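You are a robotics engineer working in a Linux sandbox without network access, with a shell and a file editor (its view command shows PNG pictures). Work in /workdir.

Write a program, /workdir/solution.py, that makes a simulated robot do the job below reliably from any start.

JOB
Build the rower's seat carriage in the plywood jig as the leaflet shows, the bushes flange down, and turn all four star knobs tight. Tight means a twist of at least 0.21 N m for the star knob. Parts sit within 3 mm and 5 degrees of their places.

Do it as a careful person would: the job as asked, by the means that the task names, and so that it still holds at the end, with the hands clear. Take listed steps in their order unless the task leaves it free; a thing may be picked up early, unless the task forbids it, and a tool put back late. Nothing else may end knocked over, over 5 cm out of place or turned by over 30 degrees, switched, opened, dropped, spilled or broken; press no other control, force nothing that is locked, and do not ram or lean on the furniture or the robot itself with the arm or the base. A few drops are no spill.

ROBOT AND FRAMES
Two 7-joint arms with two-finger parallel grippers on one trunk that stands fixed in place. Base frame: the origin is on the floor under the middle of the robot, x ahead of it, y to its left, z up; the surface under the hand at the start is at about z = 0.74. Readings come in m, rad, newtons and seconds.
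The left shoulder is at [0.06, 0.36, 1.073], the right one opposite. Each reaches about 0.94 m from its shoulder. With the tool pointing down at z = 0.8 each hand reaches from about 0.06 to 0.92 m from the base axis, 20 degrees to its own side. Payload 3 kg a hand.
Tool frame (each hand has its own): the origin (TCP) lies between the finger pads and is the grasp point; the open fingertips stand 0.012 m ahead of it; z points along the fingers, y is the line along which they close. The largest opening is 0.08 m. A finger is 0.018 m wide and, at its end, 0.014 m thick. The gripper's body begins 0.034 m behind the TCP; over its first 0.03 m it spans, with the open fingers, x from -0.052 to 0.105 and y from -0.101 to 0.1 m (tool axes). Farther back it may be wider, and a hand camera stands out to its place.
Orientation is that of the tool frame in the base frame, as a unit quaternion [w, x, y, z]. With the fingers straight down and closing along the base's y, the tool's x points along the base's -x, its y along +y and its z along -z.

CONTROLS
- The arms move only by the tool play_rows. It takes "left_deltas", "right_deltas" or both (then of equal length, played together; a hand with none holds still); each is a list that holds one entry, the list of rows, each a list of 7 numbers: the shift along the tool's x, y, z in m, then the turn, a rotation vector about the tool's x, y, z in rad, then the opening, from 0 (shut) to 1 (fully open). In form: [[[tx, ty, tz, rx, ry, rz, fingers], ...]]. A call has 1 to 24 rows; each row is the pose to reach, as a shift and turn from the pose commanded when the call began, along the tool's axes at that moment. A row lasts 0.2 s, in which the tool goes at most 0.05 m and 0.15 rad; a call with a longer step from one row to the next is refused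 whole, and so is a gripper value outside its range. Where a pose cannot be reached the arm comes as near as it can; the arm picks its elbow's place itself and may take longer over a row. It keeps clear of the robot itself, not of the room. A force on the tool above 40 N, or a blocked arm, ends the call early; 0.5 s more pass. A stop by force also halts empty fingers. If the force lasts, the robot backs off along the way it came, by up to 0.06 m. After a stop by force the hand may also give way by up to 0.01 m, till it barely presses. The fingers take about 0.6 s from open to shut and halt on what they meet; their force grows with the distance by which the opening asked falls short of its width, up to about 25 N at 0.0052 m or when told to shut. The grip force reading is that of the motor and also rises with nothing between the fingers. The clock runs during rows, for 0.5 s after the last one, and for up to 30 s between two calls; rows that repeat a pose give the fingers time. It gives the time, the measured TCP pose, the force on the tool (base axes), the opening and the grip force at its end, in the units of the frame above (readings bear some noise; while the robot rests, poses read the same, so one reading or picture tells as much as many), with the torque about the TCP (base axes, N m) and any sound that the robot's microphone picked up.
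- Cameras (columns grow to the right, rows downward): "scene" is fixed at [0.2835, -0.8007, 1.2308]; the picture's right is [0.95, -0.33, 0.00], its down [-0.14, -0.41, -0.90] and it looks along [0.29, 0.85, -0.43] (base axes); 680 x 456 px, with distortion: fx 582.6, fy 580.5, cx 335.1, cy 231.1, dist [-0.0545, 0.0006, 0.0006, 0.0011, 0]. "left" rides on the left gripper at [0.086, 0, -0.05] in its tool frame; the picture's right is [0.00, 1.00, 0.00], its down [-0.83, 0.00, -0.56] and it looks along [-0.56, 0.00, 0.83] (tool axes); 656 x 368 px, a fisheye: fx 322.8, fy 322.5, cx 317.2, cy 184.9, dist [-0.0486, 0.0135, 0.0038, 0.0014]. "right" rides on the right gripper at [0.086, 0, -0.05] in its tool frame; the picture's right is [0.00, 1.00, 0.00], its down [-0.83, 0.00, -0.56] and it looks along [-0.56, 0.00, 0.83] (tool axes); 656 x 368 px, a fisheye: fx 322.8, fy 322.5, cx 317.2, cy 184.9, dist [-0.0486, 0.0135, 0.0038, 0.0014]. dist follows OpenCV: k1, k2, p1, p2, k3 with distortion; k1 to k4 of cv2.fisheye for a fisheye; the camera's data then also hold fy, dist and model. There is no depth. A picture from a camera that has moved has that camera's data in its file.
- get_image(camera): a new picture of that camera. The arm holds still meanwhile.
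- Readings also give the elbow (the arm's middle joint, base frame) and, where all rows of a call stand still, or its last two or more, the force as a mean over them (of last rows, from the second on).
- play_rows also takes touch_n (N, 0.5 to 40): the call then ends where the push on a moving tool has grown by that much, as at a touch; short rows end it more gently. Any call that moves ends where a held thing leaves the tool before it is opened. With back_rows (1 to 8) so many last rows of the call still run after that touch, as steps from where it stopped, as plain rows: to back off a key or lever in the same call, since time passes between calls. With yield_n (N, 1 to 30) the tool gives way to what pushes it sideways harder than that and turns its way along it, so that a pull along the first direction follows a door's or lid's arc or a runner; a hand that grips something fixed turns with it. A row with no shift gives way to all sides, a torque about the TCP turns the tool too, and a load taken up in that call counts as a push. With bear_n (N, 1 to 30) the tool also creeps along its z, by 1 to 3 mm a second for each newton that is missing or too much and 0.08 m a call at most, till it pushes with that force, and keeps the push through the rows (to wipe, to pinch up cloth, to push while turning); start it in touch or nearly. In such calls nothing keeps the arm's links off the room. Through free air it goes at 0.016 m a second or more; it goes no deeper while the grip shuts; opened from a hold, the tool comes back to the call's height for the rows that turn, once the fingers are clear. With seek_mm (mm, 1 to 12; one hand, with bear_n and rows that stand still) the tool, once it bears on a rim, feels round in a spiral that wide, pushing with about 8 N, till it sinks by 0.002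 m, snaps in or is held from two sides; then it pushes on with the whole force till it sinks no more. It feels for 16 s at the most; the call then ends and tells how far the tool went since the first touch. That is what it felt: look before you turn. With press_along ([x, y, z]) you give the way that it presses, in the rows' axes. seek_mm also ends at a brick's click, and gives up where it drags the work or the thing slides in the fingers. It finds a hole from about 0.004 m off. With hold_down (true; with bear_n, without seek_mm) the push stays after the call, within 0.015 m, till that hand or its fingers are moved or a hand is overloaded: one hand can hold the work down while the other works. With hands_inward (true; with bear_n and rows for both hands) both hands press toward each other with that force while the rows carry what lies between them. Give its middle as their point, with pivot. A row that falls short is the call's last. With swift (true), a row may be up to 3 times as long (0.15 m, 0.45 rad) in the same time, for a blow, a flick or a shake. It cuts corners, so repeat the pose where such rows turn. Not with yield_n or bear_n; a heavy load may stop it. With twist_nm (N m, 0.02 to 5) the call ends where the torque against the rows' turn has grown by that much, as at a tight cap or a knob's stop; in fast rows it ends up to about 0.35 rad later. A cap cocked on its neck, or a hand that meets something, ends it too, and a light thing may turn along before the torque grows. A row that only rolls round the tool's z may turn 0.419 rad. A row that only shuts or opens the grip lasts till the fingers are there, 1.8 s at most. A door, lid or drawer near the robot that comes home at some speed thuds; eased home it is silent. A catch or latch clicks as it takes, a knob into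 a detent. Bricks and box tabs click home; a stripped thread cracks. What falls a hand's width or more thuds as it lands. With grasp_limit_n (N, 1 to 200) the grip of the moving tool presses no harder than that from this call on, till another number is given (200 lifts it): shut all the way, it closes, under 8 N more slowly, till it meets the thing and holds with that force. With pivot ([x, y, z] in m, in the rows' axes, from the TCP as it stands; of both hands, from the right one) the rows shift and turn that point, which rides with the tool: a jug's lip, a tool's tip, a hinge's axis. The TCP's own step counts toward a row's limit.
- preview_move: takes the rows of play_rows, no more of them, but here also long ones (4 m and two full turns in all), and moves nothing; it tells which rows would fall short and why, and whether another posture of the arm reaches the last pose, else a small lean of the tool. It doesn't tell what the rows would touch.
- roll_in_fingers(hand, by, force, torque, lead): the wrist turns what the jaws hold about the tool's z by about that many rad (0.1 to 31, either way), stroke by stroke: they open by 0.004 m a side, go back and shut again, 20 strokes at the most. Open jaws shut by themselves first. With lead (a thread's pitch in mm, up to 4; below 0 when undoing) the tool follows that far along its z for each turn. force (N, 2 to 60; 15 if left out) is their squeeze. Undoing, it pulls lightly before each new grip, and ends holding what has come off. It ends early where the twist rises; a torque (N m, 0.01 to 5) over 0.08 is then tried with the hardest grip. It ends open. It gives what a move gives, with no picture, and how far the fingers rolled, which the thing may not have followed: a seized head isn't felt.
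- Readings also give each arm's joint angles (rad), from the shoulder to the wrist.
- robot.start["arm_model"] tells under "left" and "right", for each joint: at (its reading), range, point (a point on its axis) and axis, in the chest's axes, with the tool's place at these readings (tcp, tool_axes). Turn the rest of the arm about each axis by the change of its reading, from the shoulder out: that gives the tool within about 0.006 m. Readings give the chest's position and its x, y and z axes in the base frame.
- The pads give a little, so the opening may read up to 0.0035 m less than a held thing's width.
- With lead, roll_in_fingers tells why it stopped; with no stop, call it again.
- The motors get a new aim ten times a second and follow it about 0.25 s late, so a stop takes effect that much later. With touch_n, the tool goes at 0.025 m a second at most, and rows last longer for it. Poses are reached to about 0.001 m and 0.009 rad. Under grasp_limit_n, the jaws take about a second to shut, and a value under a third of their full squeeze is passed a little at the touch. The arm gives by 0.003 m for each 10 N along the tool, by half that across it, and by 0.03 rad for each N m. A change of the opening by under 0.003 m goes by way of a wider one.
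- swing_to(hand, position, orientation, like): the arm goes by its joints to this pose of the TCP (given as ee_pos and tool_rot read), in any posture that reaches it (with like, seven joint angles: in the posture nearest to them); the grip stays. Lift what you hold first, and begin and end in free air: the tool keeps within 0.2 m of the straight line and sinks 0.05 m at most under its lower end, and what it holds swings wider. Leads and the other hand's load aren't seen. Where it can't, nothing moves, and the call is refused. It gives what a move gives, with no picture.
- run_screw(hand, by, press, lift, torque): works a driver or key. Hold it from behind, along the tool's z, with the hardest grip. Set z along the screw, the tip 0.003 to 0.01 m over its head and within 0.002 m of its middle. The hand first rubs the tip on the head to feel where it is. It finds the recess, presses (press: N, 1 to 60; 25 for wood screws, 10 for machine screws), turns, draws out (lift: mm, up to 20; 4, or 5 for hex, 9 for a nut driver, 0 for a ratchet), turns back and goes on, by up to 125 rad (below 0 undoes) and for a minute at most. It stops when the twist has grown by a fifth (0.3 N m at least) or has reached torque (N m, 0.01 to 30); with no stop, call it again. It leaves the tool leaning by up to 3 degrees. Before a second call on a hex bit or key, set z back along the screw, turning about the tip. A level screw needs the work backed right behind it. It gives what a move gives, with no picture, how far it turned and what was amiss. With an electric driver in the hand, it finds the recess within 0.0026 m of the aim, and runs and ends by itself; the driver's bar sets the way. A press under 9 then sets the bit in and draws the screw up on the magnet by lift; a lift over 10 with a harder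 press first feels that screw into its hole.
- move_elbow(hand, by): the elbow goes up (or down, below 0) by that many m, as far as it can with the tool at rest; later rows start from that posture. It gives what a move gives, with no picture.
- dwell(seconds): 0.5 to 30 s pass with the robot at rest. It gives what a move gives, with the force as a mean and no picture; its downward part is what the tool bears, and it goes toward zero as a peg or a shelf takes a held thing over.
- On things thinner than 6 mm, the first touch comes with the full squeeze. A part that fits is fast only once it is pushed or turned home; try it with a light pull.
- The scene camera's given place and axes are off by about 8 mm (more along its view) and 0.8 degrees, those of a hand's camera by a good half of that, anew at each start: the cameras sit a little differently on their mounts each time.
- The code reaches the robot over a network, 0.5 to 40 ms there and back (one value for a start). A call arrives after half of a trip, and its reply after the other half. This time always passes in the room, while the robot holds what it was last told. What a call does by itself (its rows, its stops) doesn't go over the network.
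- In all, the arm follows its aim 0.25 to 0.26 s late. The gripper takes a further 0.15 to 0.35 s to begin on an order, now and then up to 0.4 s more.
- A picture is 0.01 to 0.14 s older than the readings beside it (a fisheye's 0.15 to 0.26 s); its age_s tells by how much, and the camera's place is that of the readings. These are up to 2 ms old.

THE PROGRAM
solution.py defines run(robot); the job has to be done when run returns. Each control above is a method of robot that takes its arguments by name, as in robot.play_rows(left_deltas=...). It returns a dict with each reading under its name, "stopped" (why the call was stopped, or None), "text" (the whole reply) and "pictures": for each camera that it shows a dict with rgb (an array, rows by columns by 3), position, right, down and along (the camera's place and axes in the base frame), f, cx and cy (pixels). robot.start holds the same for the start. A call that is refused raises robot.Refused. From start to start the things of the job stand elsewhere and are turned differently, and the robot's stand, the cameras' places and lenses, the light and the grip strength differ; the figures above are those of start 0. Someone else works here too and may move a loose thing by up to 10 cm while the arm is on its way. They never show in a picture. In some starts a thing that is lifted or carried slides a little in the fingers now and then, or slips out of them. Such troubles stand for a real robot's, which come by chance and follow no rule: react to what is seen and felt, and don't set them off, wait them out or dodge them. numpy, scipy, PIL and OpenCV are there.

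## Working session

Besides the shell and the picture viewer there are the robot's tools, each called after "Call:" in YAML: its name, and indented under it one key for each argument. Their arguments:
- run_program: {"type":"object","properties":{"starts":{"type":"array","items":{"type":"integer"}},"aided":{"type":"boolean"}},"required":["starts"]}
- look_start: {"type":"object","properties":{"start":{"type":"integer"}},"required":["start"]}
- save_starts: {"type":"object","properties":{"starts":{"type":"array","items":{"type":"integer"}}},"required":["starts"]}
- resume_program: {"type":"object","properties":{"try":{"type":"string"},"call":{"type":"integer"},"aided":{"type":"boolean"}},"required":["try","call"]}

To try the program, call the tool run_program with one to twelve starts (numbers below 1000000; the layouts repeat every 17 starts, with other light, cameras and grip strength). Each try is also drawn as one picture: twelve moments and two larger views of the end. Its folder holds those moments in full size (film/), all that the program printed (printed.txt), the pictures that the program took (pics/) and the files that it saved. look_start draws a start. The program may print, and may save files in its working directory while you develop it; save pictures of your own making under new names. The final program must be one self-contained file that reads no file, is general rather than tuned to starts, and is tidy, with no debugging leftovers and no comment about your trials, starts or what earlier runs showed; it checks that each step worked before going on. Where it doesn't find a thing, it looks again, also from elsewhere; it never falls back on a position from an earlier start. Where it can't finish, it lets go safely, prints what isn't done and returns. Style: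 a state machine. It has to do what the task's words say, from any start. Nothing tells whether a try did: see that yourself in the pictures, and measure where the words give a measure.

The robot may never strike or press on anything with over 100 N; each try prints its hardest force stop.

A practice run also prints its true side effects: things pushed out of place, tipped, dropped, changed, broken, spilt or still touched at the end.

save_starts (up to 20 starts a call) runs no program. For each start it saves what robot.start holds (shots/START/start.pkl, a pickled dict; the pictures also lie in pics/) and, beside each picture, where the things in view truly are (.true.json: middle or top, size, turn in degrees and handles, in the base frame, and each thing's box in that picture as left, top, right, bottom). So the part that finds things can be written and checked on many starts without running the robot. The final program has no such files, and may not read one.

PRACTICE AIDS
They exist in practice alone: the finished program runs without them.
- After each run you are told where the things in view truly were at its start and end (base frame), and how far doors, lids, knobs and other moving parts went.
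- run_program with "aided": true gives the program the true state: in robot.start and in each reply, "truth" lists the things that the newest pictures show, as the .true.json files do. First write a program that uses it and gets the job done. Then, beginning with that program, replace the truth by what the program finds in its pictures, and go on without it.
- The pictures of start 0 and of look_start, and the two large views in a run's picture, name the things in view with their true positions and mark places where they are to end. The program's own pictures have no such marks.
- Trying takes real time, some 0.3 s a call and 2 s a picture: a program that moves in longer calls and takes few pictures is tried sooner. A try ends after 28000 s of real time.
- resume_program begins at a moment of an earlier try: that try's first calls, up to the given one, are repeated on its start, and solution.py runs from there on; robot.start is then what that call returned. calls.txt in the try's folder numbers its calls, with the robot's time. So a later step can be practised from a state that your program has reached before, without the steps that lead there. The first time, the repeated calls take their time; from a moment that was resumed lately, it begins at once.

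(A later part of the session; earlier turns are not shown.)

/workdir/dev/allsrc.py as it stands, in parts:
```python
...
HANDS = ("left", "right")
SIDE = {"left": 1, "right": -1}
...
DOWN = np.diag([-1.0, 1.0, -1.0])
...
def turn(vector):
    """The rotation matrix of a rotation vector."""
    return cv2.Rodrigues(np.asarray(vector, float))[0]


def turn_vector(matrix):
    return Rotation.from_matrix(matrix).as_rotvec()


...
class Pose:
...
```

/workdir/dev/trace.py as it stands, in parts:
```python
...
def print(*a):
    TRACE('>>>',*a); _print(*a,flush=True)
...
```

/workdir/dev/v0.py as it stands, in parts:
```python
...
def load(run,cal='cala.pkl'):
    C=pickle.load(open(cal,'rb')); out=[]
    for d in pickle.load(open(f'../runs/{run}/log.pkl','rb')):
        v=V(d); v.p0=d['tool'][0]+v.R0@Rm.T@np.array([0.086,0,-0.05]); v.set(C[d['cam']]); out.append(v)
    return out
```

```bash
cd /workdir/dev; cat > a6.py <<'E'
from t7 import *
def P(c,h):
    w,*xyz=c[h+'_tool_rot']; return Pose(np.array(c[h+'_ee_pos']),Rotation.from_quat([*xyz,w]).as_matrix())
for run in sys.argv[1:]:
    C=pickle.load(open(f'/workdir/runs/{run}/calls.pkl','rb'))
    for h in HANDS:
        cs=[c for c in C[:128] if h+'_ee_pos' in c]; res={0:[],1:[]}; rot=[]
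        for hyp in (0,1):
            aim=None
            for i,c in enumerate(cs):
                if h+'_deltas' in c['args']:
                    if aim is None: aim=Pose(np.array([0.36,0.36*SIDE[h],1.05]),DOWN); continue
                    r=np.array(c['args'][h+'_deltas'][0][-1]); m=P(cs[i-1],h)
                    aim=aim@Pose(r[:3],turn(r[3:6])) if hyp==0 else Pose(aim.p+m.R@r[:3],turn(m.R@r[3:6])@aim.R)
                    n=cs[i+1] if i+1<len(cs) and cs[i+1]['name']=='dwell' else c
                    res[hyp].append(np.r_[(P(c,h).p-aim.p),(P(n,h).p-aim.p)]*1000)
                    if hyp==0: rot.append(turn_vector(P(n,h).R@aim.R.T)*1000)
        for k in res: print(run,h,k,np.sqrt((np.array(res[k])**2).mean(0)).round(1),np.abs(res[k]).max(0).round(1))
        print('   rot',np.mean(rot,0).round(1),np.std(rot,0).round(1))
E
python3 a6.py 013_start33 013_start22 013_start31 013_start23; grep -c off ../runs/013*/trace.txt; grep -A1 -h elbow ../runs/013_start33/trace.txt | head -30 | cut -c1-200; grep -c elbow ../runs/013*/trace.txt
```

```text
013_start33 left 0 [1.3 1.5 1.3 1.2 1.5 1.3] [3.2 4.  2.7 3.  3.5 2.7]
013_start33 left 1 [1.3 1.7 1.9 1.2 1.6 1.8] [3.3 4.5 4.3 2.7 4.  4.4]
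   rot [ 0.5  0.5 -0.4] [1.8 2.1 1.3]
013_start33 right 0 [1.5 0.8 1.3 1.5 0.8 1.3] [3.6 2.1 3.3 3.6 1.9 3.2]
013_start33 right 1 [1.4 0.8 1.4 1.5 0.8 1.5] [3.3 2.4 3.3 3.3 2.  3.2]
   rot [ 0.1 -0.3  0. ] [2.6 1.8 2. ]
013_start22 left 0 [1.4 0.8 1.7 1.3 0.7 1.6] [3.3 1.8 4.4 4.  1.6 4.4]
013_start22 left 1 [1.4 1.1 1.7 1.4 1.  1.6] [3.  2.5 4.3 3.7 2.3 4.3]
   rot [-0.7  0.   1.9] [1.7 1.5 2.3]
013_start22 right 0 [1.3 1.2 1.3 1.4 1.2 1.3] [3.1 2.7 3.7 3.2 2.7 3.6]
013_start22 right 1 [1.8 1.3 1.7 1.8 1.3 1.6] [4.1 2.7 3.7 4.2 2.6 3.6]
   rot [0.8 0.2 0.8] [2.4 2.1 2. ]
013_start31 left 0 [1.1 1.  0.9 1.2 1.  0.7] [1.9 1.8 1.8 2.5 2.3 1.7]
013_start31 left 1 [1.4 1.9 2.7 1.4 1.8 2.6] [3.  3.4 5.  3.  3.2 5.1]
   rot [-0.7 -0.7 -0.1] [2.1 1.7 2.4]
013_start31 right 0 [0.7 1.  0.9 0.7 1.  0.8] [1.9 2.  2.4 1.9 2.  2.4]
013_start31 right 1 [0.9 0.9 1.6 1.  1.  1.6] [1.7 2.1 3.6 2.2 2.1 3.6]
   rot [0.2 0.4 0.9] [2.8 1.8 2.4]
013_start23 left 0 [1.  1.4 1.  1.1 1.2 0.9] [2.7 3.4 2.1 3.1 3.  2.4]
013_start23 left 1 [1.2 1.3 1.  1.2 1.1 0.9] [3.1 3.2 1.8 3.5 2.8 2. ]
   rot [-0.1 -0.5 -1.3] [2.5 2.3 1.7]
013_start23 right 0 [0.9 1.  1.  0.9 1.  0.9] [2.1 2.5 2.1 2.  2.4 2.1]
013_start23 right 1 [1.  1.1 0.9 1.  1.1 0.9] [2.9 2.7 2.1 2.8 2.6 1.7]
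   rot [ 1.2 -1.3 -1.1] [1.7 1.6 2.1]
../runs/013_start17/trace.txt:29
../runs/013_start18/trace.txt:3
../runs/013_start19/trace.txt:26
../runs/013_start20/trace.txt:91
../runs/013_start22/trace.txt:120
../runs/013_start23/trace.txt:2
../runs/013_start24/trace.txt:0
../runs/013_start25/trace.txt:68
../runs/013_start29/trace.txt:3
../runs/013_start31/trace.txt:3
../runs/013_start32/trace.txt:70
../runs/013_start33/trace.txt:293
[  27 v8 c26] elbow 0.253 [ 0.236  0.705  0.396  1.539 -0.307  0.96  -0.876] [ 0.659 -0.011  0.901] 32.7
[  27 v8 c27]   now 0.1 [ 0.422  0.67   0.162  1.546 -0.12   0.935 -0.979] [ 0.659 -0.011  0.901] 33.8
--
[  60 v18 c59] elbow -0.219 [ 0.051  0.564  0.417  1.782 -0.288  0.859 -1.002] [ 0.658 -0.091  0.901] 73.2
[  60 v18 c60]   now -0.109 [ 0.229  0.531  0.215  1.787 -0.141  0.84  -1.091] [ 0.658 -0.091  0.901] 74.4
--
[ 102 v31 c101] elbow 0.275 [ 0.274  0.984  0.326  0.754 -0.155  1.655  0.494] [0.726 0.044 0.99 ] 120
[ 103 v31 c102]   now 0.275 [ 0.274  0.984  0.326  0.754 -0.155  1.655  0.494] [0.726 0.044 0.99 ] 121
--
[ 437 v45 c166] elbow 0.256 [ 0.258  0.733  0.386  1.382 -0.515  1.227 -0.918] [0.686 0.031 0.933] 232
[ 437 v45 c167]   now 0.152 [ 0.365  0.707  0.234  1.391 -0.41   1.196 -0.967] [0.686 0.031 0.933] 233
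--
[ 532 v58 c263] elbow -0.241 [ 1.311  0.483 -0.534  2.318  0.197  0.22   0.661] [ 0.485 -0.002  0.827] 370
[ 532 v58 c264]   now -0.186 [ 1.18   0.45  -0.433  2.321 -0.021  0.213  0.824] [ 0.485 -0.002  0.826] 371
--
[ 535 v58 c267] elbow 0.426 [ 0.518 -0.819 -0.468  2.806 -0.38   1.119  0.351] [0.372 0.348 1.04 ] 377
[ 536 v58 c268]   now 0.199 [ 0.269 -0.757 -0.23   2.819 -0.183  1.068  0.185] [0.372 0.348 1.04 ] 378
--
[ 656 v88 c387] elbow -0.223 [ 0.457  0.719 -0.335  1.216  0.267  1.492  0.12 ] [0.728 0.188 0.99 ] 528
[ 656 v88 c388]   now -0.223 [ 0.457  0.719 -0.335  1.215  0.267  1.492  0.12 ] [0.728 0.188 0.99 ] 529
[ 658 v89 c391] elbow -0.257 [ 0.325  0.646 -0.424  1.358  0.244  1.443 -0.115] [0.728 0.347 0.99 ] 531
[ 659 v89 c392]   now -0.0631 [ 0.096  0.607 -0.108  1.367  0.066  1.422 -0.016] [0.727 0.348 0.99 ] 532
--
[ 851 v132 c622] elbow 0.211 [ 0.265  0.806  0.288  1.054 -0.086  1.524  0.503] [0.698 0.039 0.994] 828
[ 851 v132 c623]   now 0.211 [ 0.265  0.806  0.288  1.054 -0.086  1.524  0.503] [0.698 0.039 0.994] 830
--
[ 902 v152 c690] elbow 0.233 [ 0.229  0.894  0.295  0.909 -0.119  1.59   0.457] [0.727 0.07  0.991] 904
[ 902 v152 c691]   now 0.233 [ 0.23   0.894  0.295  0.909 -0.119  1.59   0.457] [0.727 0.07  0.991] 905
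--
[ 955 v172 c758] elbow 0.311 [ 0.264  0.899  0.393  0.915 -0.171  1.585  0.562] [0.7   0.012 0.995] 981
../runs/013_start17/trace.txt:7
../runs/013_start18/trace.txt:8
../runs/013_start19/trace.txt:9
../runs/013_start20/trace.txt:15
../runs/013_start22/trace.txt:25
../runs/013_start23/trace.txt:13
../runs/013_start24/trace.txt:16
../runs/013_start25/trace.txt:15
../runs/013_start29/trace.txt:10
../runs/013_start31/trace.txt:8
../runs/013_start32/trace.txt:11
../runs/013_start33/trace.txt:37
```

```bash
cd /workdir; wc -l src/m*.py; cat src/m0_head.py src/m1*.py src/m2*.py
```

```text
   26 src/m0_head.py
  217 src/m1_geometry.py
  243 src/m2_things.py
  230 src/m3_vision.py
  178 src/m4_scene.py
  204 src/m5_arm.py
  258 src/m6_plan.py
  346 src/m7_job.py
 1702 total
"""Builds the rower's seat carriage in its jig.

The hand cameras are calibrated on the jig, and every thing on the table is found by matching
the edges of its model in several pictures. A state machine then takes the parts in the
leaflet's order: it picks each one, sets it up again first if it lies badly, mounts it and
checks the result. Lengths are in metres and angles in radians, in the robot's base frame.
"""
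from dataclasses import dataclass, field
from functools import cached_property, lru_cache
from itertools import chain, islice, product

import cv2
import numpy as np
from scipy.spatial.transform import Rotation

TABLE_Z = 0.74
WIDEST = 0.08
HANDS = ("left", "right")
SIDE = {"left": 1, "right": -1}
X, Y, Z = np.eye(3)
FULL, HALF, QUARTER = 2 * np.pi, np.pi, np.pi / 2
DOWN = np.diag([-1.0, 1.0, -1.0])


class Trouble(Exception):
    """A step did not work; the state machine decides how to go on."""
# ---------------------------------------------------------------------------------------------
# Geometry

def turn(vector):
    """The rotation matrix of a rotation vector."""
    return cv2.Rodrigues(np.asarray(vector, float))[0]


def turn_vector(matrix):
    return Rotation.from_matrix(matrix).as_rotvec()


def unit(vectors):
    return vectors / (np.linalg.norm(vectors, axis=-1, keepdims=True) + 1e-12)


def wrap(angle, middle=0.0):
    return (angle - middle + np.pi) % (2 * np.pi) - np.pi + middle


def swing(a, b):
    """The shortest rotation vector that takes the direction a to b."""
    axis = np.cross(a, b)
    return unit(axis) * np.arctan2(np.linalg.norm(axis), np.dot(a, b))


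def angle_between(a, b):
    return np.arccos(np.clip(np.dot(a, b), -1, 1))


@dataclass(frozen=True, eq=False)
class Pose:
    p: np.ndarray
    R: np.ndarray = field(default_factory=lambda: np.eye(3))

    def __matmul__(self, other):
        return Pose(self.apply(other.p), self.R @ other.R)

    def inverse(self):
        return Pose(-self.R.T @ self.p, self.R.T)

    def apply(self, points):
        return points @ self.R.T + self.p

    def local(self, points):
        return (points - self.p) @ self.R

    def moved(self, shift):
        return Pose(self.p + shift, self.R)

    def turned(self, vector, about):
        rotation = turn(vector)
        return Pose(about + rotation @ (self.p - about), rotation @ self.R)

    def squared(self):
        """The pose with its axes rid of rounding errors."""
        return Pose(self.p, turn(turn_vector(self.R)))

    def backed(self, distance):
        """The pose drawn back along its own z."""
        return self.moved(-distance * self.R[:, 2])


def tool_down(yaw=0.0, pitch=0.0):
    """A tool orientation with the fingers down; a positive pitch raises the camera's side."""
    return turn(yaw * Z) @ turn(pitch * Y) @ DOWN


def circle(radius, x=0.0, y=0.0, corners=40):
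    angles = np.arange(corners) * 2 * np.pi / corners
    return np.column_stack([x + radius * np.cos(angles), y + radius * np.sin(angles)])


def rectangle(x0, x1, y0, y1):
    return np.array([[x0, y0], [x1, y0], [x1, y1], [x0, y1]])


def rounded(outline, radius):
    """A convex outline with its corners rounded."""
    points = []
    for before, corner, after in zip(np.roll(outline, 1, 0), outline, np.roll(outline, -1, 0)):
        a, b = unit(before - corner), unit(after - corner)
        half = angle_between(a, b) / 2
        centre = corner + unit(a + b) * radius / np.sin(half)
        angles = np.arctan2(a[0], -a[1]) + np.linspace(0, np.pi - 2 * half, 5)
        points += list(centre + radius * np.column_stack([np.cos(angles), np.sin(angles)]))
    return np.array(points)


def walk(outline, spacing):
    """Evenly spread points on an anticlockwise outline, with their outward normals."""
    sides = np.roll(outline, -1, 0) - outline
    lengths = np.linalg.norm(sides, axis=1)
    ends = np.cumsum(lengths)
    count = max(10, int(ends[-1] / spacing))
    way = (np.arange(count) + 0.5) * ends[-1] / count
    side = np.searchsorted(ends, way)
    along = unit(sides)[side]
    points = outline[side] + along * (way - ends[side] + lengths[side])[:, None]
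    return np.pad(points, ((0, 0), (0, 1))), np.cross(np.pad(along, ((0, 0), (0, 1))), Z)


class Solid:
    """A prism along z over an outline, with bevelled rims and through holes if given.

    Its edges are rows of point, tangent, the normals of the two faces that meet there, and the
    weight that the edge has when both faces are in view. Distances and shadows use its hull.
    """

    def __init__(self, outline, z0, z1, bevel=0.0, holes=(), spacing=0.003):
        self.z0, self.z1 = z0, z1
        hull = cv2.convexHull(outline.astype(np.float32))[:, 0].astype(float)
        sides = unit(np.roll(hull, -1, 0) - hull)
        self.normals = sides[::1 + len(hull) // 21, ::-1] * [1, -1]
        self.offsets = (hull @ self.normals.T).max(0)
        self.corners = np.array([[*point, z] for point in outline[::1 + len(outline) // 21]
                                 for z in (z0, z1)])
        rows = []
        points, out = walk(outline, spacing)
        for z, up in ((z0, -Z), (z1, Z)):
            along = np.cross(Z, out)
            if bevel:
                slope = unit(out + up)
                rows.append((points + z * Z - bevel * out, along, up, slope, 0.5))
                rows.append((points + z * Z - bevel * up, along, slope, out, 0.0))
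            else:
                rows.append((points + z * Z, along, up, out, 0.5))
            for hole in holes:
                rim, across = walk(hole, min(spacing, 0.003))
                rows.append((rim + z * Z, np.cross(Z, across), up, up, 1.0))
        faces = np.cross(np.pad(unit(np.roll(outline, -1, 0) - outline), ((0, 0), (0, 1))), Z)
        before = np.roll(faces, 1, 0)
        sharp = 0.5 * ((faces * before).sum(1, keepdims=True) < 0.5)
        count = int((z1 - z0) / spacing)
        for z in z0 + (np.arange(count) + 0.5) * (z1 - z0) / max(count, 1):
            rows.append((np.pad(outline, ((0, 0), (0, 1))) + z * Z, Z, before, faces, sharp))
        self.edges = np.vstack([
            np.hstack([np.broadcast_to(part, (len(row[0]), 3 if i < 4 else 1))
                       for i, part in enumerate(row)]) for row in rows])

    def distance(self, points):
        side = (points[:, :2] @ self.normals.T - self.offsets).max(1)
        end = np.maximum(self.z0 - points[:, 2], points[:, 2] - self.z1)
        return (np.hypot(np.maximum(side, 0), np.maximum(end, 0))
                + np.minimum(np.maximum(side, end), 0))

    def hides(self, points, eye, shrink):
        """Which of the points the solid, made smaller all round, hides from the eye."""
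        rays = eye - points
        slope = np.hstack([rays[:, :2] @ self.normals.T, rays[:, 2:], -rays[:, 2:]]) + 1e-12
        room = np.hstack([self.offsets - points[:, :2] @ self.normals.T,
                          self.z1 - points[:, 2:], points[:, 2:] - self.z0]) - shrink
        way = room / slope
        enter = np.where(slope < 0, way, 0).max(1, initial=0)
        return enter < np.where(slope > 0, way, 1).min(1, initial=1)


class Shape:
    """A rigid body made of solids."""

    def __init__(self, *solids, marks=()):
        self.solids = solids
        self.corners = np.vstack([solid.corners for solid in solids])
        self.middle = (self.corners.min(0) + self.corners.max(0)) / 2
        self.radius = np.linalg.norm(self.corners - self.middle, axis=1).max()
        self.edges = np.vstack([solid.edges for solid in solids] + list(marks))
        cells = np.unique(np.round(self.edges[:, :3] / 0.005), axis=0, return_index=True)[1]
        cores = [solid.corners.mean(0) for solid in solids]
        self.points = np.vstack([self.corners, self.edges[cells, :3], cores])

    def distance(self, points):
        return np.min([solid.distance(points) for solid in self.solids], axis=0)

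    def hides(self, points, eye, shrink):
        return np.any([solid.hides(points, eye, shrink) for solid in self.solids], axis=0)

    def edges_seen(self, eye):
        """Points, tangents and weights of the edges that show from the eye."""
        rays = eye - self.edges[:, :3]
        one = np.einsum("ij,ij->i", rays, self.edges[:, 6:9]) > 0
        other = np.einsum("ij,ij->i", rays, self.edges[:, 9:12]) > 0
        weights = (one != other) + (one & other) * self.edges[:, 12]
        shown = np.flatnonzero(weights)
        if len(self.solids) > 1:
            shown = shown[~self.hides(self.edges[shown, :3], eye, 0.0006)]
        return self.edges[shown, :3], self.edges[shown, 3:6], weights[shown]


@dataclass(eq=False)
class Body:
    """A shape at a pose."""
    shape: Shape
    pose: Pose

    @property
    def middle(self):
        return self.pose.apply(self.shape.middle)

    def distance(self, points):
        return self.shape.distance(self.pose.local(points))

    def strays(self, pose):
        """How far the body's farthest corner would go if it took another pose."""
        return np.linalg.norm(pose.apply(self.shape.corners) - self.pose.apply(self.shape.corners), axis=1).max()

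    def gap(self, other, enough=0.03):
        """The distance to another body; beyond what is enough, just that."""
        gap = enough
        for a, b in ((self, other), (other, self)):
            if b.distance(a.middle[None])[0] > a.shape.radius + enough:
                return enough
        for a, b in ((self, other), (other, self)):
            points = a.pose.apply(a.shape.points)
            points = points[np.linalg.norm(points - b.middle, axis=1) < b.shape.radius + enough]
            if len(points):
                gap = min(gap, b.distance(points).min())
        return gap
# ---------------------------------------------------------------------------------------------
# The things of the job. A frame's origin is in the middle of the underside, with z up; the
# plates' x points to their wide side.

PLATE_OUTLINE = rounded(np.array([[-0.06, -0.07], [0.008, -0.105], [0.06, -0.105], [0.06, 0.105],
                                  [0.008, 0.105], [-0.06, 0.07]]), 0.006)
WIDE_STUDS = ((0.028, 0.075), (0.028, -0.075))
NARROW_STUDS = ((-0.038, 0.048), (-0.038, -0.048))
STUDS = WIDE_STUDS + NARROW_STUDS
DOWELS = ((0.044, 0.026), (0.044, -0.026))
PLATE_TOP, STUD_TOP, DOWEL_TOP = 0.022, 0.0855, 0.037
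BUSH_HEIGHT, FLANGE, COVER_THICKNESS = 0.052, 0.002, 0.004
THREAD_PITCH = 0.00125


def star():
    angles = np.arange(48) * np.pi / 24
    radii = 0.0144 + 0.0016 * np.cos(6 * angles)
    return np.column_stack([radii * np.cos(angles), radii * np.sin(angles)])


def jig_shape():
    stops = [(0.061, 0.077, 0.056, 0.095), (-0.077, -0.061, 0.025, 0.062),
             (0.014, 0.052, 0.106, 0.122)]
    screws = [circle(0.004, 0.0007 + 0.072 * a, 0.116 * b) for a, b in product((-1, 1), repeat=2)]
    return Shape(
        Solid(rectangle(-0.083, 0.084, -0.127, 0.127), 0, 0.012, holes=screws, spacing=0.007),
        Solid(PLATE_OUTLINE, 0.012, PLATE_TOP, spacing=0.005),
        *[Solid(rectangle(x0, x1, *sorted((side * y0, side * y1))), 0.012, PLATE_TOP, spacing=0.008)
          for x0, x1, y0, y1 in stops for side in (-1, 1)],
        *[Solid(circle(0.004, *at, corners=16), PLATE_TOP, STUD_TOP, spacing=0.007) for at in STUDS],
        *[Solid(circle(0.003, *at, corners=8), PLATE_TOP, DOWEL_TOP, spacing=0.02) for at in DOWELS])


LEAFLET_FACE = Pose(np.array([-0.089, 0, 0]), np.array([[0, 0.505, -0.863], [0, 0.863, 0.505], [1, 0, 0]]))


def on_leaflet(*points):
    return LEAFLET_FACE.apply(np.pad(points, ((0, 0), (0, 1)), constant_values=0.001))


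def leaflet_shape():
    """The leaflet on its stand, with two of the outlines that are printed on it."""
    marks = []
    for outline in (rectangle(0, 0.205, 0.007, 0.096),
                    np.array([[0.062, 0.012], [0.145, 0.012], [0.164, 0.05], [0.164, 0.081],
                              [0.042, 0.081], [0.042, 0.05]])):
        points, out = walk(outline, 0.006)
        marks.append(np.hstack([LEAFLET_FACE.apply(points), np.cross(Z, out) @ LEAFLET_FACE.R.T,
                                np.tile(np.r_[LEAFLET_FACE.R[:, 2], LEAFLET_FACE.R[:, 2], 1], (len(out), 1))]))
    return Shape(Solid(np.array([[-0.089, 0], [0.104, 0], [0.066, 0.265]]), -0.214, 0.214, spacing=0.012),
                 marks=marks)


@lru_cache(maxsize=None)
def hand_shape(opening_mm):
    """Fingers, gripper body and camera in the tool's frame."""
    half = opening_mm / 2000
    fingers = [Solid(rectangle(-width, width, *sorted((side * half, side * (half + depth)))), z0, z1)
               for side in (-1, 1)
               for width, depth, z0, z1 in ((0.009, 0.015, -0.006, 0.012), (0.011, 0.026, -0.036, -0.006))]
    return Shape(*fingers,
                 Solid(rectangle(-0.052, 0.04, -0.101, 0.101), -0.11, -0.034, spacing=0.008),
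                 Solid(rectangle(0.04, 0.105, -0.02, 0.02), -0.10, -0.034, spacing=0.006))


@dataclass(frozen=True)
class Rest:
    """A way to lie on a level surface: a turn from upright, and the yaw after which it repeats."""
    tip: tuple
    period: float


@dataclass(frozen=True, eq=False)
class Hold:
    """A place for the fingers: the tool's pose on the part, and the part's width there."""
    tool: Pose
    width: float
    mounts: bool


@dataclass(frozen=True, eq=False)
class Kind:
    """A sort of thing: its shape, the paints at some of its points and the ways it can lie.

    A part also has the turns that leave it as it is, its holds, and the directions that may
    point up when it is put down, the best first.
    """
    name: str
    count: int
    shape: Shape
    swatch: np.ndarray
    paints: np.ndarray
    rests: tuple
    symmetries: tuple = ()
    holds: tuple = ()
    stands: tuple = (Z,)

    @property
    def large(self):
        return self.shape.radius > 0.045

    def resting(self, rest, yaw, spot):
        """The pose in a rest, with the swatch's first point over a spot on the support."""
        R = turn(yaw * Z) @ turn(rest.tip)
        offset = -(R @ self.swatch[0])
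        offset[2] = -(self.shape.corners @ R[2]).min()
        return Pose(spot + offset, R)


RED, BLUE, BLACK, WOOD, PALE, GREY, NEAR_EDGE, BARE = 1 << np.arange(8)


def swatch(*patches):
    """Points and paints from patches, each a paint and its points."""
    return (np.vstack([points for _, points in patches]),
            np.concatenate([np.full(len(points), paint) for paint, points in patches]))


def grid(half_x, half_y, z):
    return np.array([[a * half_x, b * half_y, z] for a, b in product((0, -1, 1), repeat=2)])


def on_axis(*heights):
    return np.outer(heights, Z)


def upright(period):
    return Rest((0, 0, 0), period)


def spins(count, height=None):
    """Equal turns about z; with a height, also each of them with the part upside down."""
    turns = [Pose(np.zeros(3), turn(FULL * i / count * Z)) for i in range(count)]
    return tuple(turns + ([Pose(height * Z, turn(HALF * Y)) @ spin for spin in turns] if height else []))


def hold(point, width, yaw=0.0, roll=0.0, mounts=False):
    return Hold(Pose(np.array(point), turn(roll * X) @ tool_down(yaw)), width, mounts)


def roller(name, radius, *patches):
    return Kind(name, 2, Shape(Solid(circle(radius), 0, 0.0488, bevel=0.0012, holes=[circle(0.0075)])),
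                *swatch(*patches), (upright(0), Rest((0, QUARTER, 0), FULL)),
                spins(24, 0.0488), (hold((0, 0, 0.037), 2 * radius, mounts=True),))


JIG = Kind("jig", 1, jig_shape(),
           *swatch((BLACK, grid(0.045, 0.06, PLATE_TOP)), (WOOD, grid(0.072, 0.11, 0.012)[[4, 5, 7, 8]])),
           (upright(FULL),))
LEAFLET = Kind("leaflet", 1, leaflet_shape(),
               *swatch((RED, on_leaflet((-0.095, 0.026), (-0.138, 0.038))),
                       (BLACK, on_leaflet((0.103, 0.048), (0.059, 0.063), (0.075, 0.024))),
                       (PALE, on_leaflet((-0.02, 0.03), (0.02, 0.03)))),
               (Rest((QUARTER, 0, 0), FULL),))
PEG_BOARD = Kind("peg board", 1,
                 Shape(Solid(rectangle(-0.06, 0.06, -0.125, 0.125), 0, 0.009, spacing=0.008),
                       *[Solid(circle(0.004, 0.0333, y, 8), 0.009, 0.024, spacing=0.005)
                         for y in (-0.09, -0.03, 0.03, 0.09)]),
                 *swatch((WOOD, grid(0.052, 0.117, 0.009))), (upright(FULL),))
PLATE_REST = Kind("plate rest", 1,
                  Shape(Solid(rectangle(-0.04, 0.04, -0.026, 0.026), 0, 0.004, spacing=0.005),
                        *[Solid(rectangle(-0.05, 0.05, y, y + 0.01), 0, 0.012, spacing=0.005)
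                          for y in (-0.036, 0.026)]),
                  *swatch((WOOD, grid(0.035, 0.03, 0.008))), (upright(HALF),))
BUSH = Kind("bush", 4,
            Shape(Solid(circle(0.007), 0, BUSH_HEIGHT, holes=[circle(0.0045)]), Solid(circle(0.011), 0, FLANGE)),
            *swatch((GREY | NEAR_EDGE, on_axis(0.044, 0.048, 0.038)), (NEAR_EDGE, on_axis(0.002))),
            (upright(0), Rest((0, QUARTER + 0.08, 0), FULL), Rest((0, HALF, 0), 0)),
            spins(24), (hold((0, 0, 0.04), 0.014, mounts=True), *[hold((0, 0, z), 0.014) for z in (0.046, 0.028, 0.015)]),
            (Z, unit(X - 0.08 * Z), unit(-X - 0.08 * Z)))
LARGE_ROLLER = roller("large roller", 0.022, (GREY | NEAR_EDGE, on_axis(0.04)), (PALE, on_axis(0.01, 0.02)))
SMALL_ROLLER = roller("small roller", 0.014, (RED, on_axis(0.025, 0.015, 0.005)))
BLOCK = Kind("seat block", 1,
             Shape(Solid(rectangle(-0.011, 0.011, -0.04, 0.04), 0, 0.051,
                         holes=[circle(0.0035, 0, y) for _, y in DOWELS], spacing=0.004)),
             *swatch((BLUE, grid(0.005, 0.034, 0.025))),
             (upright(HALF), Rest((0, QUARTER, 0), HALF), Rest((QUARTER, 0, 0), HALF)),
             spins(2, 0.051),
             (hold((0, 0, 0.039), 0.022, QUARTER, mounts=True), hold((0, 0.026, 0.039), 0.022, QUARTER),
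              hold((0, -0.026, 0.039), 0.022, QUARTER), hold((0, 0.026, 0.0255), 0.051, roll=-QUARTER)),
             (Z, Y, -Y))
COVER = Kind("cover plate", 1,
             Shape(Solid(PLATE_OUTLINE, 0, COVER_THICKNESS, holes=[circle(0.0047, *at) for at in STUDS],
                         spacing=0.007),
                   Solid(rounded(rectangle(-0.0065, 0.0115, -0.024, 0.024), 0.003), COVER_THICKNESS, 0.022,
                         spacing=0.004)),
             *swatch((BLACK | NEAR_EDGE, grid(0.004, 0.02, 0.02) + 0.0025 * X),
                     (GREY, grid(0.04, 0.06, COVER_THICKNESS)[1:])),
             (upright(FULL),), spins(1),
             (*[hold((0.0025, 0, 0.0185), 0.018, yaw, mounts=True) for yaw in (QUARTER, -QUARTER)],
              *[hold((0.0025, 0, 0.0215), 0.018, yaw) for yaw in (QUARTER, -QUARTER)],
              *[hold((0.0025, 0, 0.0215), 0.048, yaw) for yaw in (0, HALF)]))
KNOB = Kind("star knob", 4, Shape(Solid(star(), 0.01, 0.022), Solid(circle(0.009), 0, 0.01)),
            *swatch((BLACK, grid(0.007, 0.007, 0.019))),
            (upright(FULL / 6), Rest((0.6, 0, 0), FULL), Rest((1.1, 0, 0), FULL), Rest((QUARTER, 0, 0), FULL),
             Rest((HALF, 0, 0), FULL / 6)),
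            spins(6),
            (hold((0, 0, 0.018), 0.0285, mounts=True), *[hold((0, 0, 0.017), 0.031, FULL * i / 24) for i in (1, 2, 3)]))
FIXTURES = (JIG, LEAFLET, PEG_BOARD, PLATE_REST)
PARTS = (COVER, BLOCK, SMALL_ROLLER, LARGE_ROLLER, KNOB, BUSH)
ROUND = (SMALL_ROLLER, LARGE_ROLLER, BUSH)


@dataclass(eq=False)
class Thing(Body):
    """A thing on the table, as last seen. The jig and the parts built into it count as mounted."""
    kind: Kind = None
    score: float = 0.0
    mounted: bool = False

    @classmethod
    def of(cls, kind, pose):
        return cls(kind.shape, pose, kind)

    @property
    def anchor(self):
        return self.pose.apply(self.kind.swatch[0])


@dataclass(eq=False)
class Slot:
    """A part's place on the jig, and how far above it the part first meets a stud or dowel."""
    kind: Kind
    place: np.ndarray
    entry: float
    part: Thing = None
    tight: bool = False

    @property
    def done(self):
        return self.part is not None and (self.tight or self.kind is not KNOB)


def leaflet_steps():
    """The slots, step by step in the leaflet's order."""
    steps = ((BUSH, STUDS, PLATE_TOP, STUD_TOP),
             (LARGE_ROLLER, WIDE_STUDS, PLATE_TOP + FLANGE, STUD_TOP),
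             (SMALL_ROLLER, NARROW_STUDS, PLATE_TOP + FLANGE, STUD_TOP),
             (BLOCK, [np.mean(DOWELS, axis=0)], PLATE_TOP, DOWEL_TOP),
             (COVER, [(0, 0)], PLATE_TOP + BUSH_HEIGHT, STUD_TOP),
             (KNOB, STUDS, PLATE_TOP + BUSH_HEIGHT + COVER_THICKNESS, STUD_TOP))
    return [Slot(kind, np.array([*at, seat]), top - seat) for kind, places, seat, top in steps for at in places]
```

```bash
cd /workdir; cat src/m5*.py
```

```text
# ---------------------------------------------------------------------------------------------
# Arms

class Kinematics:
    """One arm's chain of joints, to tell beforehand what it can reach and where its links go."""

    STRETCHED = 0.60
    MARGIN = 0.08

    def __init__(self, model, chest, side):
        self.side = side
        self.zero = np.array(model["at"])
        self.axes = unit(np.array(model["axis"])) @ chest.R.T
        self.points = chest.apply(np.array(model["point"]))
        self.tool = chest @ Pose(np.array(model["tcp"]), np.array(model["tool_axes"]).T)
        self.low, self.high = np.array(model["range"]).T + [[self.MARGIN], [-self.MARGIN]]
        self.low[3] = self.STRETCHED

    def forward(self, angles):
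        """The tool's pose, and a point on each joint's axis with that axis."""
        R, p = np.eye(3), np.zeros(3)
        points, axes = np.empty((7, 3)), np.empty((7, 3))
        for i, change in enumerate(angles - self.zero):
            points[i], axes[i] = R @ self.points[i] + p, R @ self.axes[i]
            R = R @ turn(self.axes[i] * change)
            p = points[i] - R @ self.points[i]
        return Pose(p, R) @ self.tool, points, axes

    def bearing(self, point):
        return np.arctan2(point[1] - self.points[0, 1], point[0] - self.points[0, 0])

    def yaw_and_lean(self, pose):
        """A tool orientation as a yaw, on the wrist's own branch, and a lean from straight down."""
        lean = swing(-Z, pose.R[:, 2])
        level = turn(-lean) @ pose.R @ DOWN
        middle = self.bearing(pose.p) + self.side * (self.low[6] + self.high[6]) / 2
        return wrap(np.arctan2(level[1, 0], level[0, 0]), middle), lean

    def within_length(self, pose):
        return np.linalg.norm(pose.backed(0.207).p - self.points[0]) < 0.81

    def solve(self, pose, angles=None):
        """Joint angles for the pose, from given ones or from the elbow-up posture, or None."""
        if not self.within_length(pose):
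            return None
        if angles is None:
            bearing = self.bearing(pose.p)
            wrist = self.side * (self.yaw_and_lean(pose)[0] - bearing)
            angles = np.array([-self.side * bearing, 0.3, 0, 1.8, 0, 1.1, wrist])
        for _ in range(25):
            tool, points, axes = self.forward(angles)
            error = np.r_[pose.p - tool.p, 0.3 * cv2.Rodrigues(pose.R @ tool.R.T)[0].ravel()]
            if np.linalg.norm(error) < 0.0005:
                return angles if np.all((self.low < angles) & (angles < self.high)) else None
            jacobian = np.vstack([np.cross(axes, tool.p - points).T, 0.3 * axes.T])
            step = jacobian.T @ np.linalg.solve(jacobian @ jacobian.T + 2e-4 * np.eye(6), error)
            angles = angles + step * min(1, 0.5 / np.abs(step).max())
        return None

    def links(self, angles):
        """Centres and radii of balls that hold the elbow, the forearm and the wrist."""
        tool, points, _ = self.forward(angles)
        forearm = np.linspace(points[3], points[5], 6)
        wrist = [(points[5] + points[6]) / 2, tool.backed(0.16).p, tool.backed(0.22).p]
        return np.vstack([forearm, wrist]), np.array([0.085] * 5 + [0.075, 0.06, 0.055, 0.06])

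    def swivel(self, angles):
        """How far the elbow is turned out of the upright plane through shoulder and wrist."""
        points = self.forward(angles)[1]
        along, elbow = unit(points[5] - points[0]), points[3] - points[0]
        across = unit(np.cross(Z, along))
        return np.arctan2(elbow @ across, elbow @ np.cross(along, across))

    def line(self, start, goal, step=0.04):
        """Evenly spaced poses from the start (left out) to the goal."""
        (yaw0, lean0), (yaw1, lean1) = self.yaw_and_lean(start), self.yaw_and_lean(goal)
        count = int(max(np.linalg.norm(goal.p - start.p) / step,
                        (abs(yaw1 - yaw0) + np.linalg.norm(lean1 - lean0)) / 0.14)) + 1
        return [Pose(start.p + share * (goal.p - start.p),
                     turn(lean0 + share * (lean1 - lean0)) @ tool_down(yaw0 + share * (yaw1 - yaw0)))
                for share in np.arange(1, count + 1) / count]


class Arm:
    """One arm with its gripper and camera. Its load is the held part, posed in the tool's frame."""

    def __init__(self, robot, hand):
        self.robot, self.hand, self.reply = robot, hand, robot.start
        chest = Pose(np.array(self.reply["chest position"]), np.array(self.reply["chest axes"]).T)
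        self.kinematics = Kinematics(self.reply["arm_model"][hand], chest, SIDE[hand])
        self.park = Pose(np.array([0.36, 0.36 * SIDE[hand], 1.05]), DOWN)
        self.camera = Camera()
        self.aim = self.pose
        self.asked = WIDEST
        self.load, self.load_width = None, 0.0

    @property
    def pose(self):
        w, *xyz = self.reply[f"{self.hand}_tool_rot"]
        return Pose(np.array(self.reply[f"{self.hand}_ee_pos"]), Rotation.from_quat([*xyz, w]).as_matrix())

    @property
    def angles(self):
        return np.array(self.reply[f"{self.hand}_joint angles"])

    @property
    def opening(self):
        return self.reply[f"{self.hand}_opening"]

    @property
    def holds_load(self):
        return self.load is not None and abs(self.opening - self.load_width) < 0.0045

    def distance_to(self, pose):
        return np.linalg.norm(self.pose.p - pose.p)

    def strain(self, pose):
        """A measure of how far a tool pose is turned from the one that suits this arm best."""
        return -np.trace(pose.R.T @ tool_down(-0.6 * SIDE[self.hand]))

    def call(self, control, **arguments):
        """Runs a control, and returns why it stopped if it did."""
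        try:
            self.reply = getattr(self.robot, control)(**arguments)
        except self.robot.Refused as refusal:
            raise Trouble(f"the robot refused {control}: {refusal}") from refusal
        return self.reply["stopped"] or ("out of reach" if "out of reach" in self.reply["text"] else None)

    def play(self, poses, **options):
        """Goes through the poses, and returns why it stopped short if it did."""
        for start in range(0, len(poses), 24):
            goals = poses[start:start + 24]
            steps = [self.aim.inverse() @ goal for goal in goals]
            rows = [np.r_[step.p, turn_vector(step.R), self.asked / WIDEST].tolist() for step in steps]
            stop = self.call("play_rows", **{f"{self.hand}_deltas": [rows]}, **options)
            if not stop and self.distance_to(goals[-1]) > 0.004: TRACE('off', (self.pose.p - goals[-1].p) * 1000, options)
            self.aim = self.pose if stop or self.distance_to(goals[-1]) > 0.008 else goals[-1].squared()
            if self.load and not self.holds_load:
                raise Trouble(f"the {self.load.kind.name} left the fingers")
            if stop:
                return stop
        return None

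    def move(self, *goals, step=0.04):
        """Goes in straight lines through free air."""
        poses = [pose for start, goal in zip((self.aim, *goals), goals)
                 for pose in self.kinematics.line(start, goal, step)]
        stop = self.play(poses)
        if stop:
            raise Trouble(f"the {self.hand} arm stopped on its way: {stop}")

    def feel(self, goal, force=4.0):
        """Goes slowly towards the goal until the tool touches something; tells whether it did."""
        return "force" in (self.play(self.kinematics.line(self.aim, goal, 0.004), touch_n=force) or "")

    def seek(self):
        """Bears down on the load and feels round until it sinks in."""
        self.play([self.aim] * 4, bear_n=6, seek_mm=4, press_along=(-self.aim.R[2]).tolist())
        self.aim = self.pose

    def roll(self, torque):
        """Screws on what lies between the fingers for a while; tells whether the twist has risen."""
        self.load = None
        self.call("roll_in_fingers", hand=self.hand, by=31, force=15, torque=torque, lead=THREAD_PITCH * 1000)
        self.aim, self.asked = self.pose, self.opening
        return "twist" in self.reply["text"]

    def twist(self, torque):
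        """Turns the grip a little to the right; tells whether it met that torque."""
        turns = [self.aim @ Pose(np.zeros(3), turn(0.02 * i * Z)) for i in range(1, 16)]
        return "torque" in (self.play(turns, twist_nm=torque) or "")

    def raise_elbow(self):
        """Brings the elbow back up if it has wandered sideways, where the room's wall is."""
        if abs(self.kinematics.swivel(self.angles)) > 0.2:
            TRACE('elbow', self.kinematics.swivel(self.angles), self.angles, self.pose.p, self.reply['clock'])
            self.call("move_elbow", hand=self.hand, by=0.1)
            TRACE('  now', self.kinematics.swivel(self.angles), self.angles, self.pose.p, self.reply['clock'])

    def rest(self):
        self.call("dwell", seconds=0.5)

    def settle(self, goal):
        """Takes out the error with which the joints came to rest near the goal."""
        for _ in range(3):
            self.rest()
            error = self.pose.inverse() @ goal
            if np.linalg.norm(error.p) < 0.0005 and np.linalg.norm(turn_vector(error.R)) < 0.006:
                break
            self.aim = goal @ Pose(-0.8 * error.p, turn(-0.8 * turn_vector(error.R)))
            self.move(goal)

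    def open_to(self, width):
        self.load, self.asked = None, min(width, WIDEST)
        self.play([self.aim])

    def shut(self):
        self.asked = 0.0
        self.play([self.aim])

    def look(self):
        self.rest()
        picture = self.robot.get_image(camera=self.hand)["pictures"][self.hand]
        return View(picture, self.camera, self.pose.p, self.opening)
```

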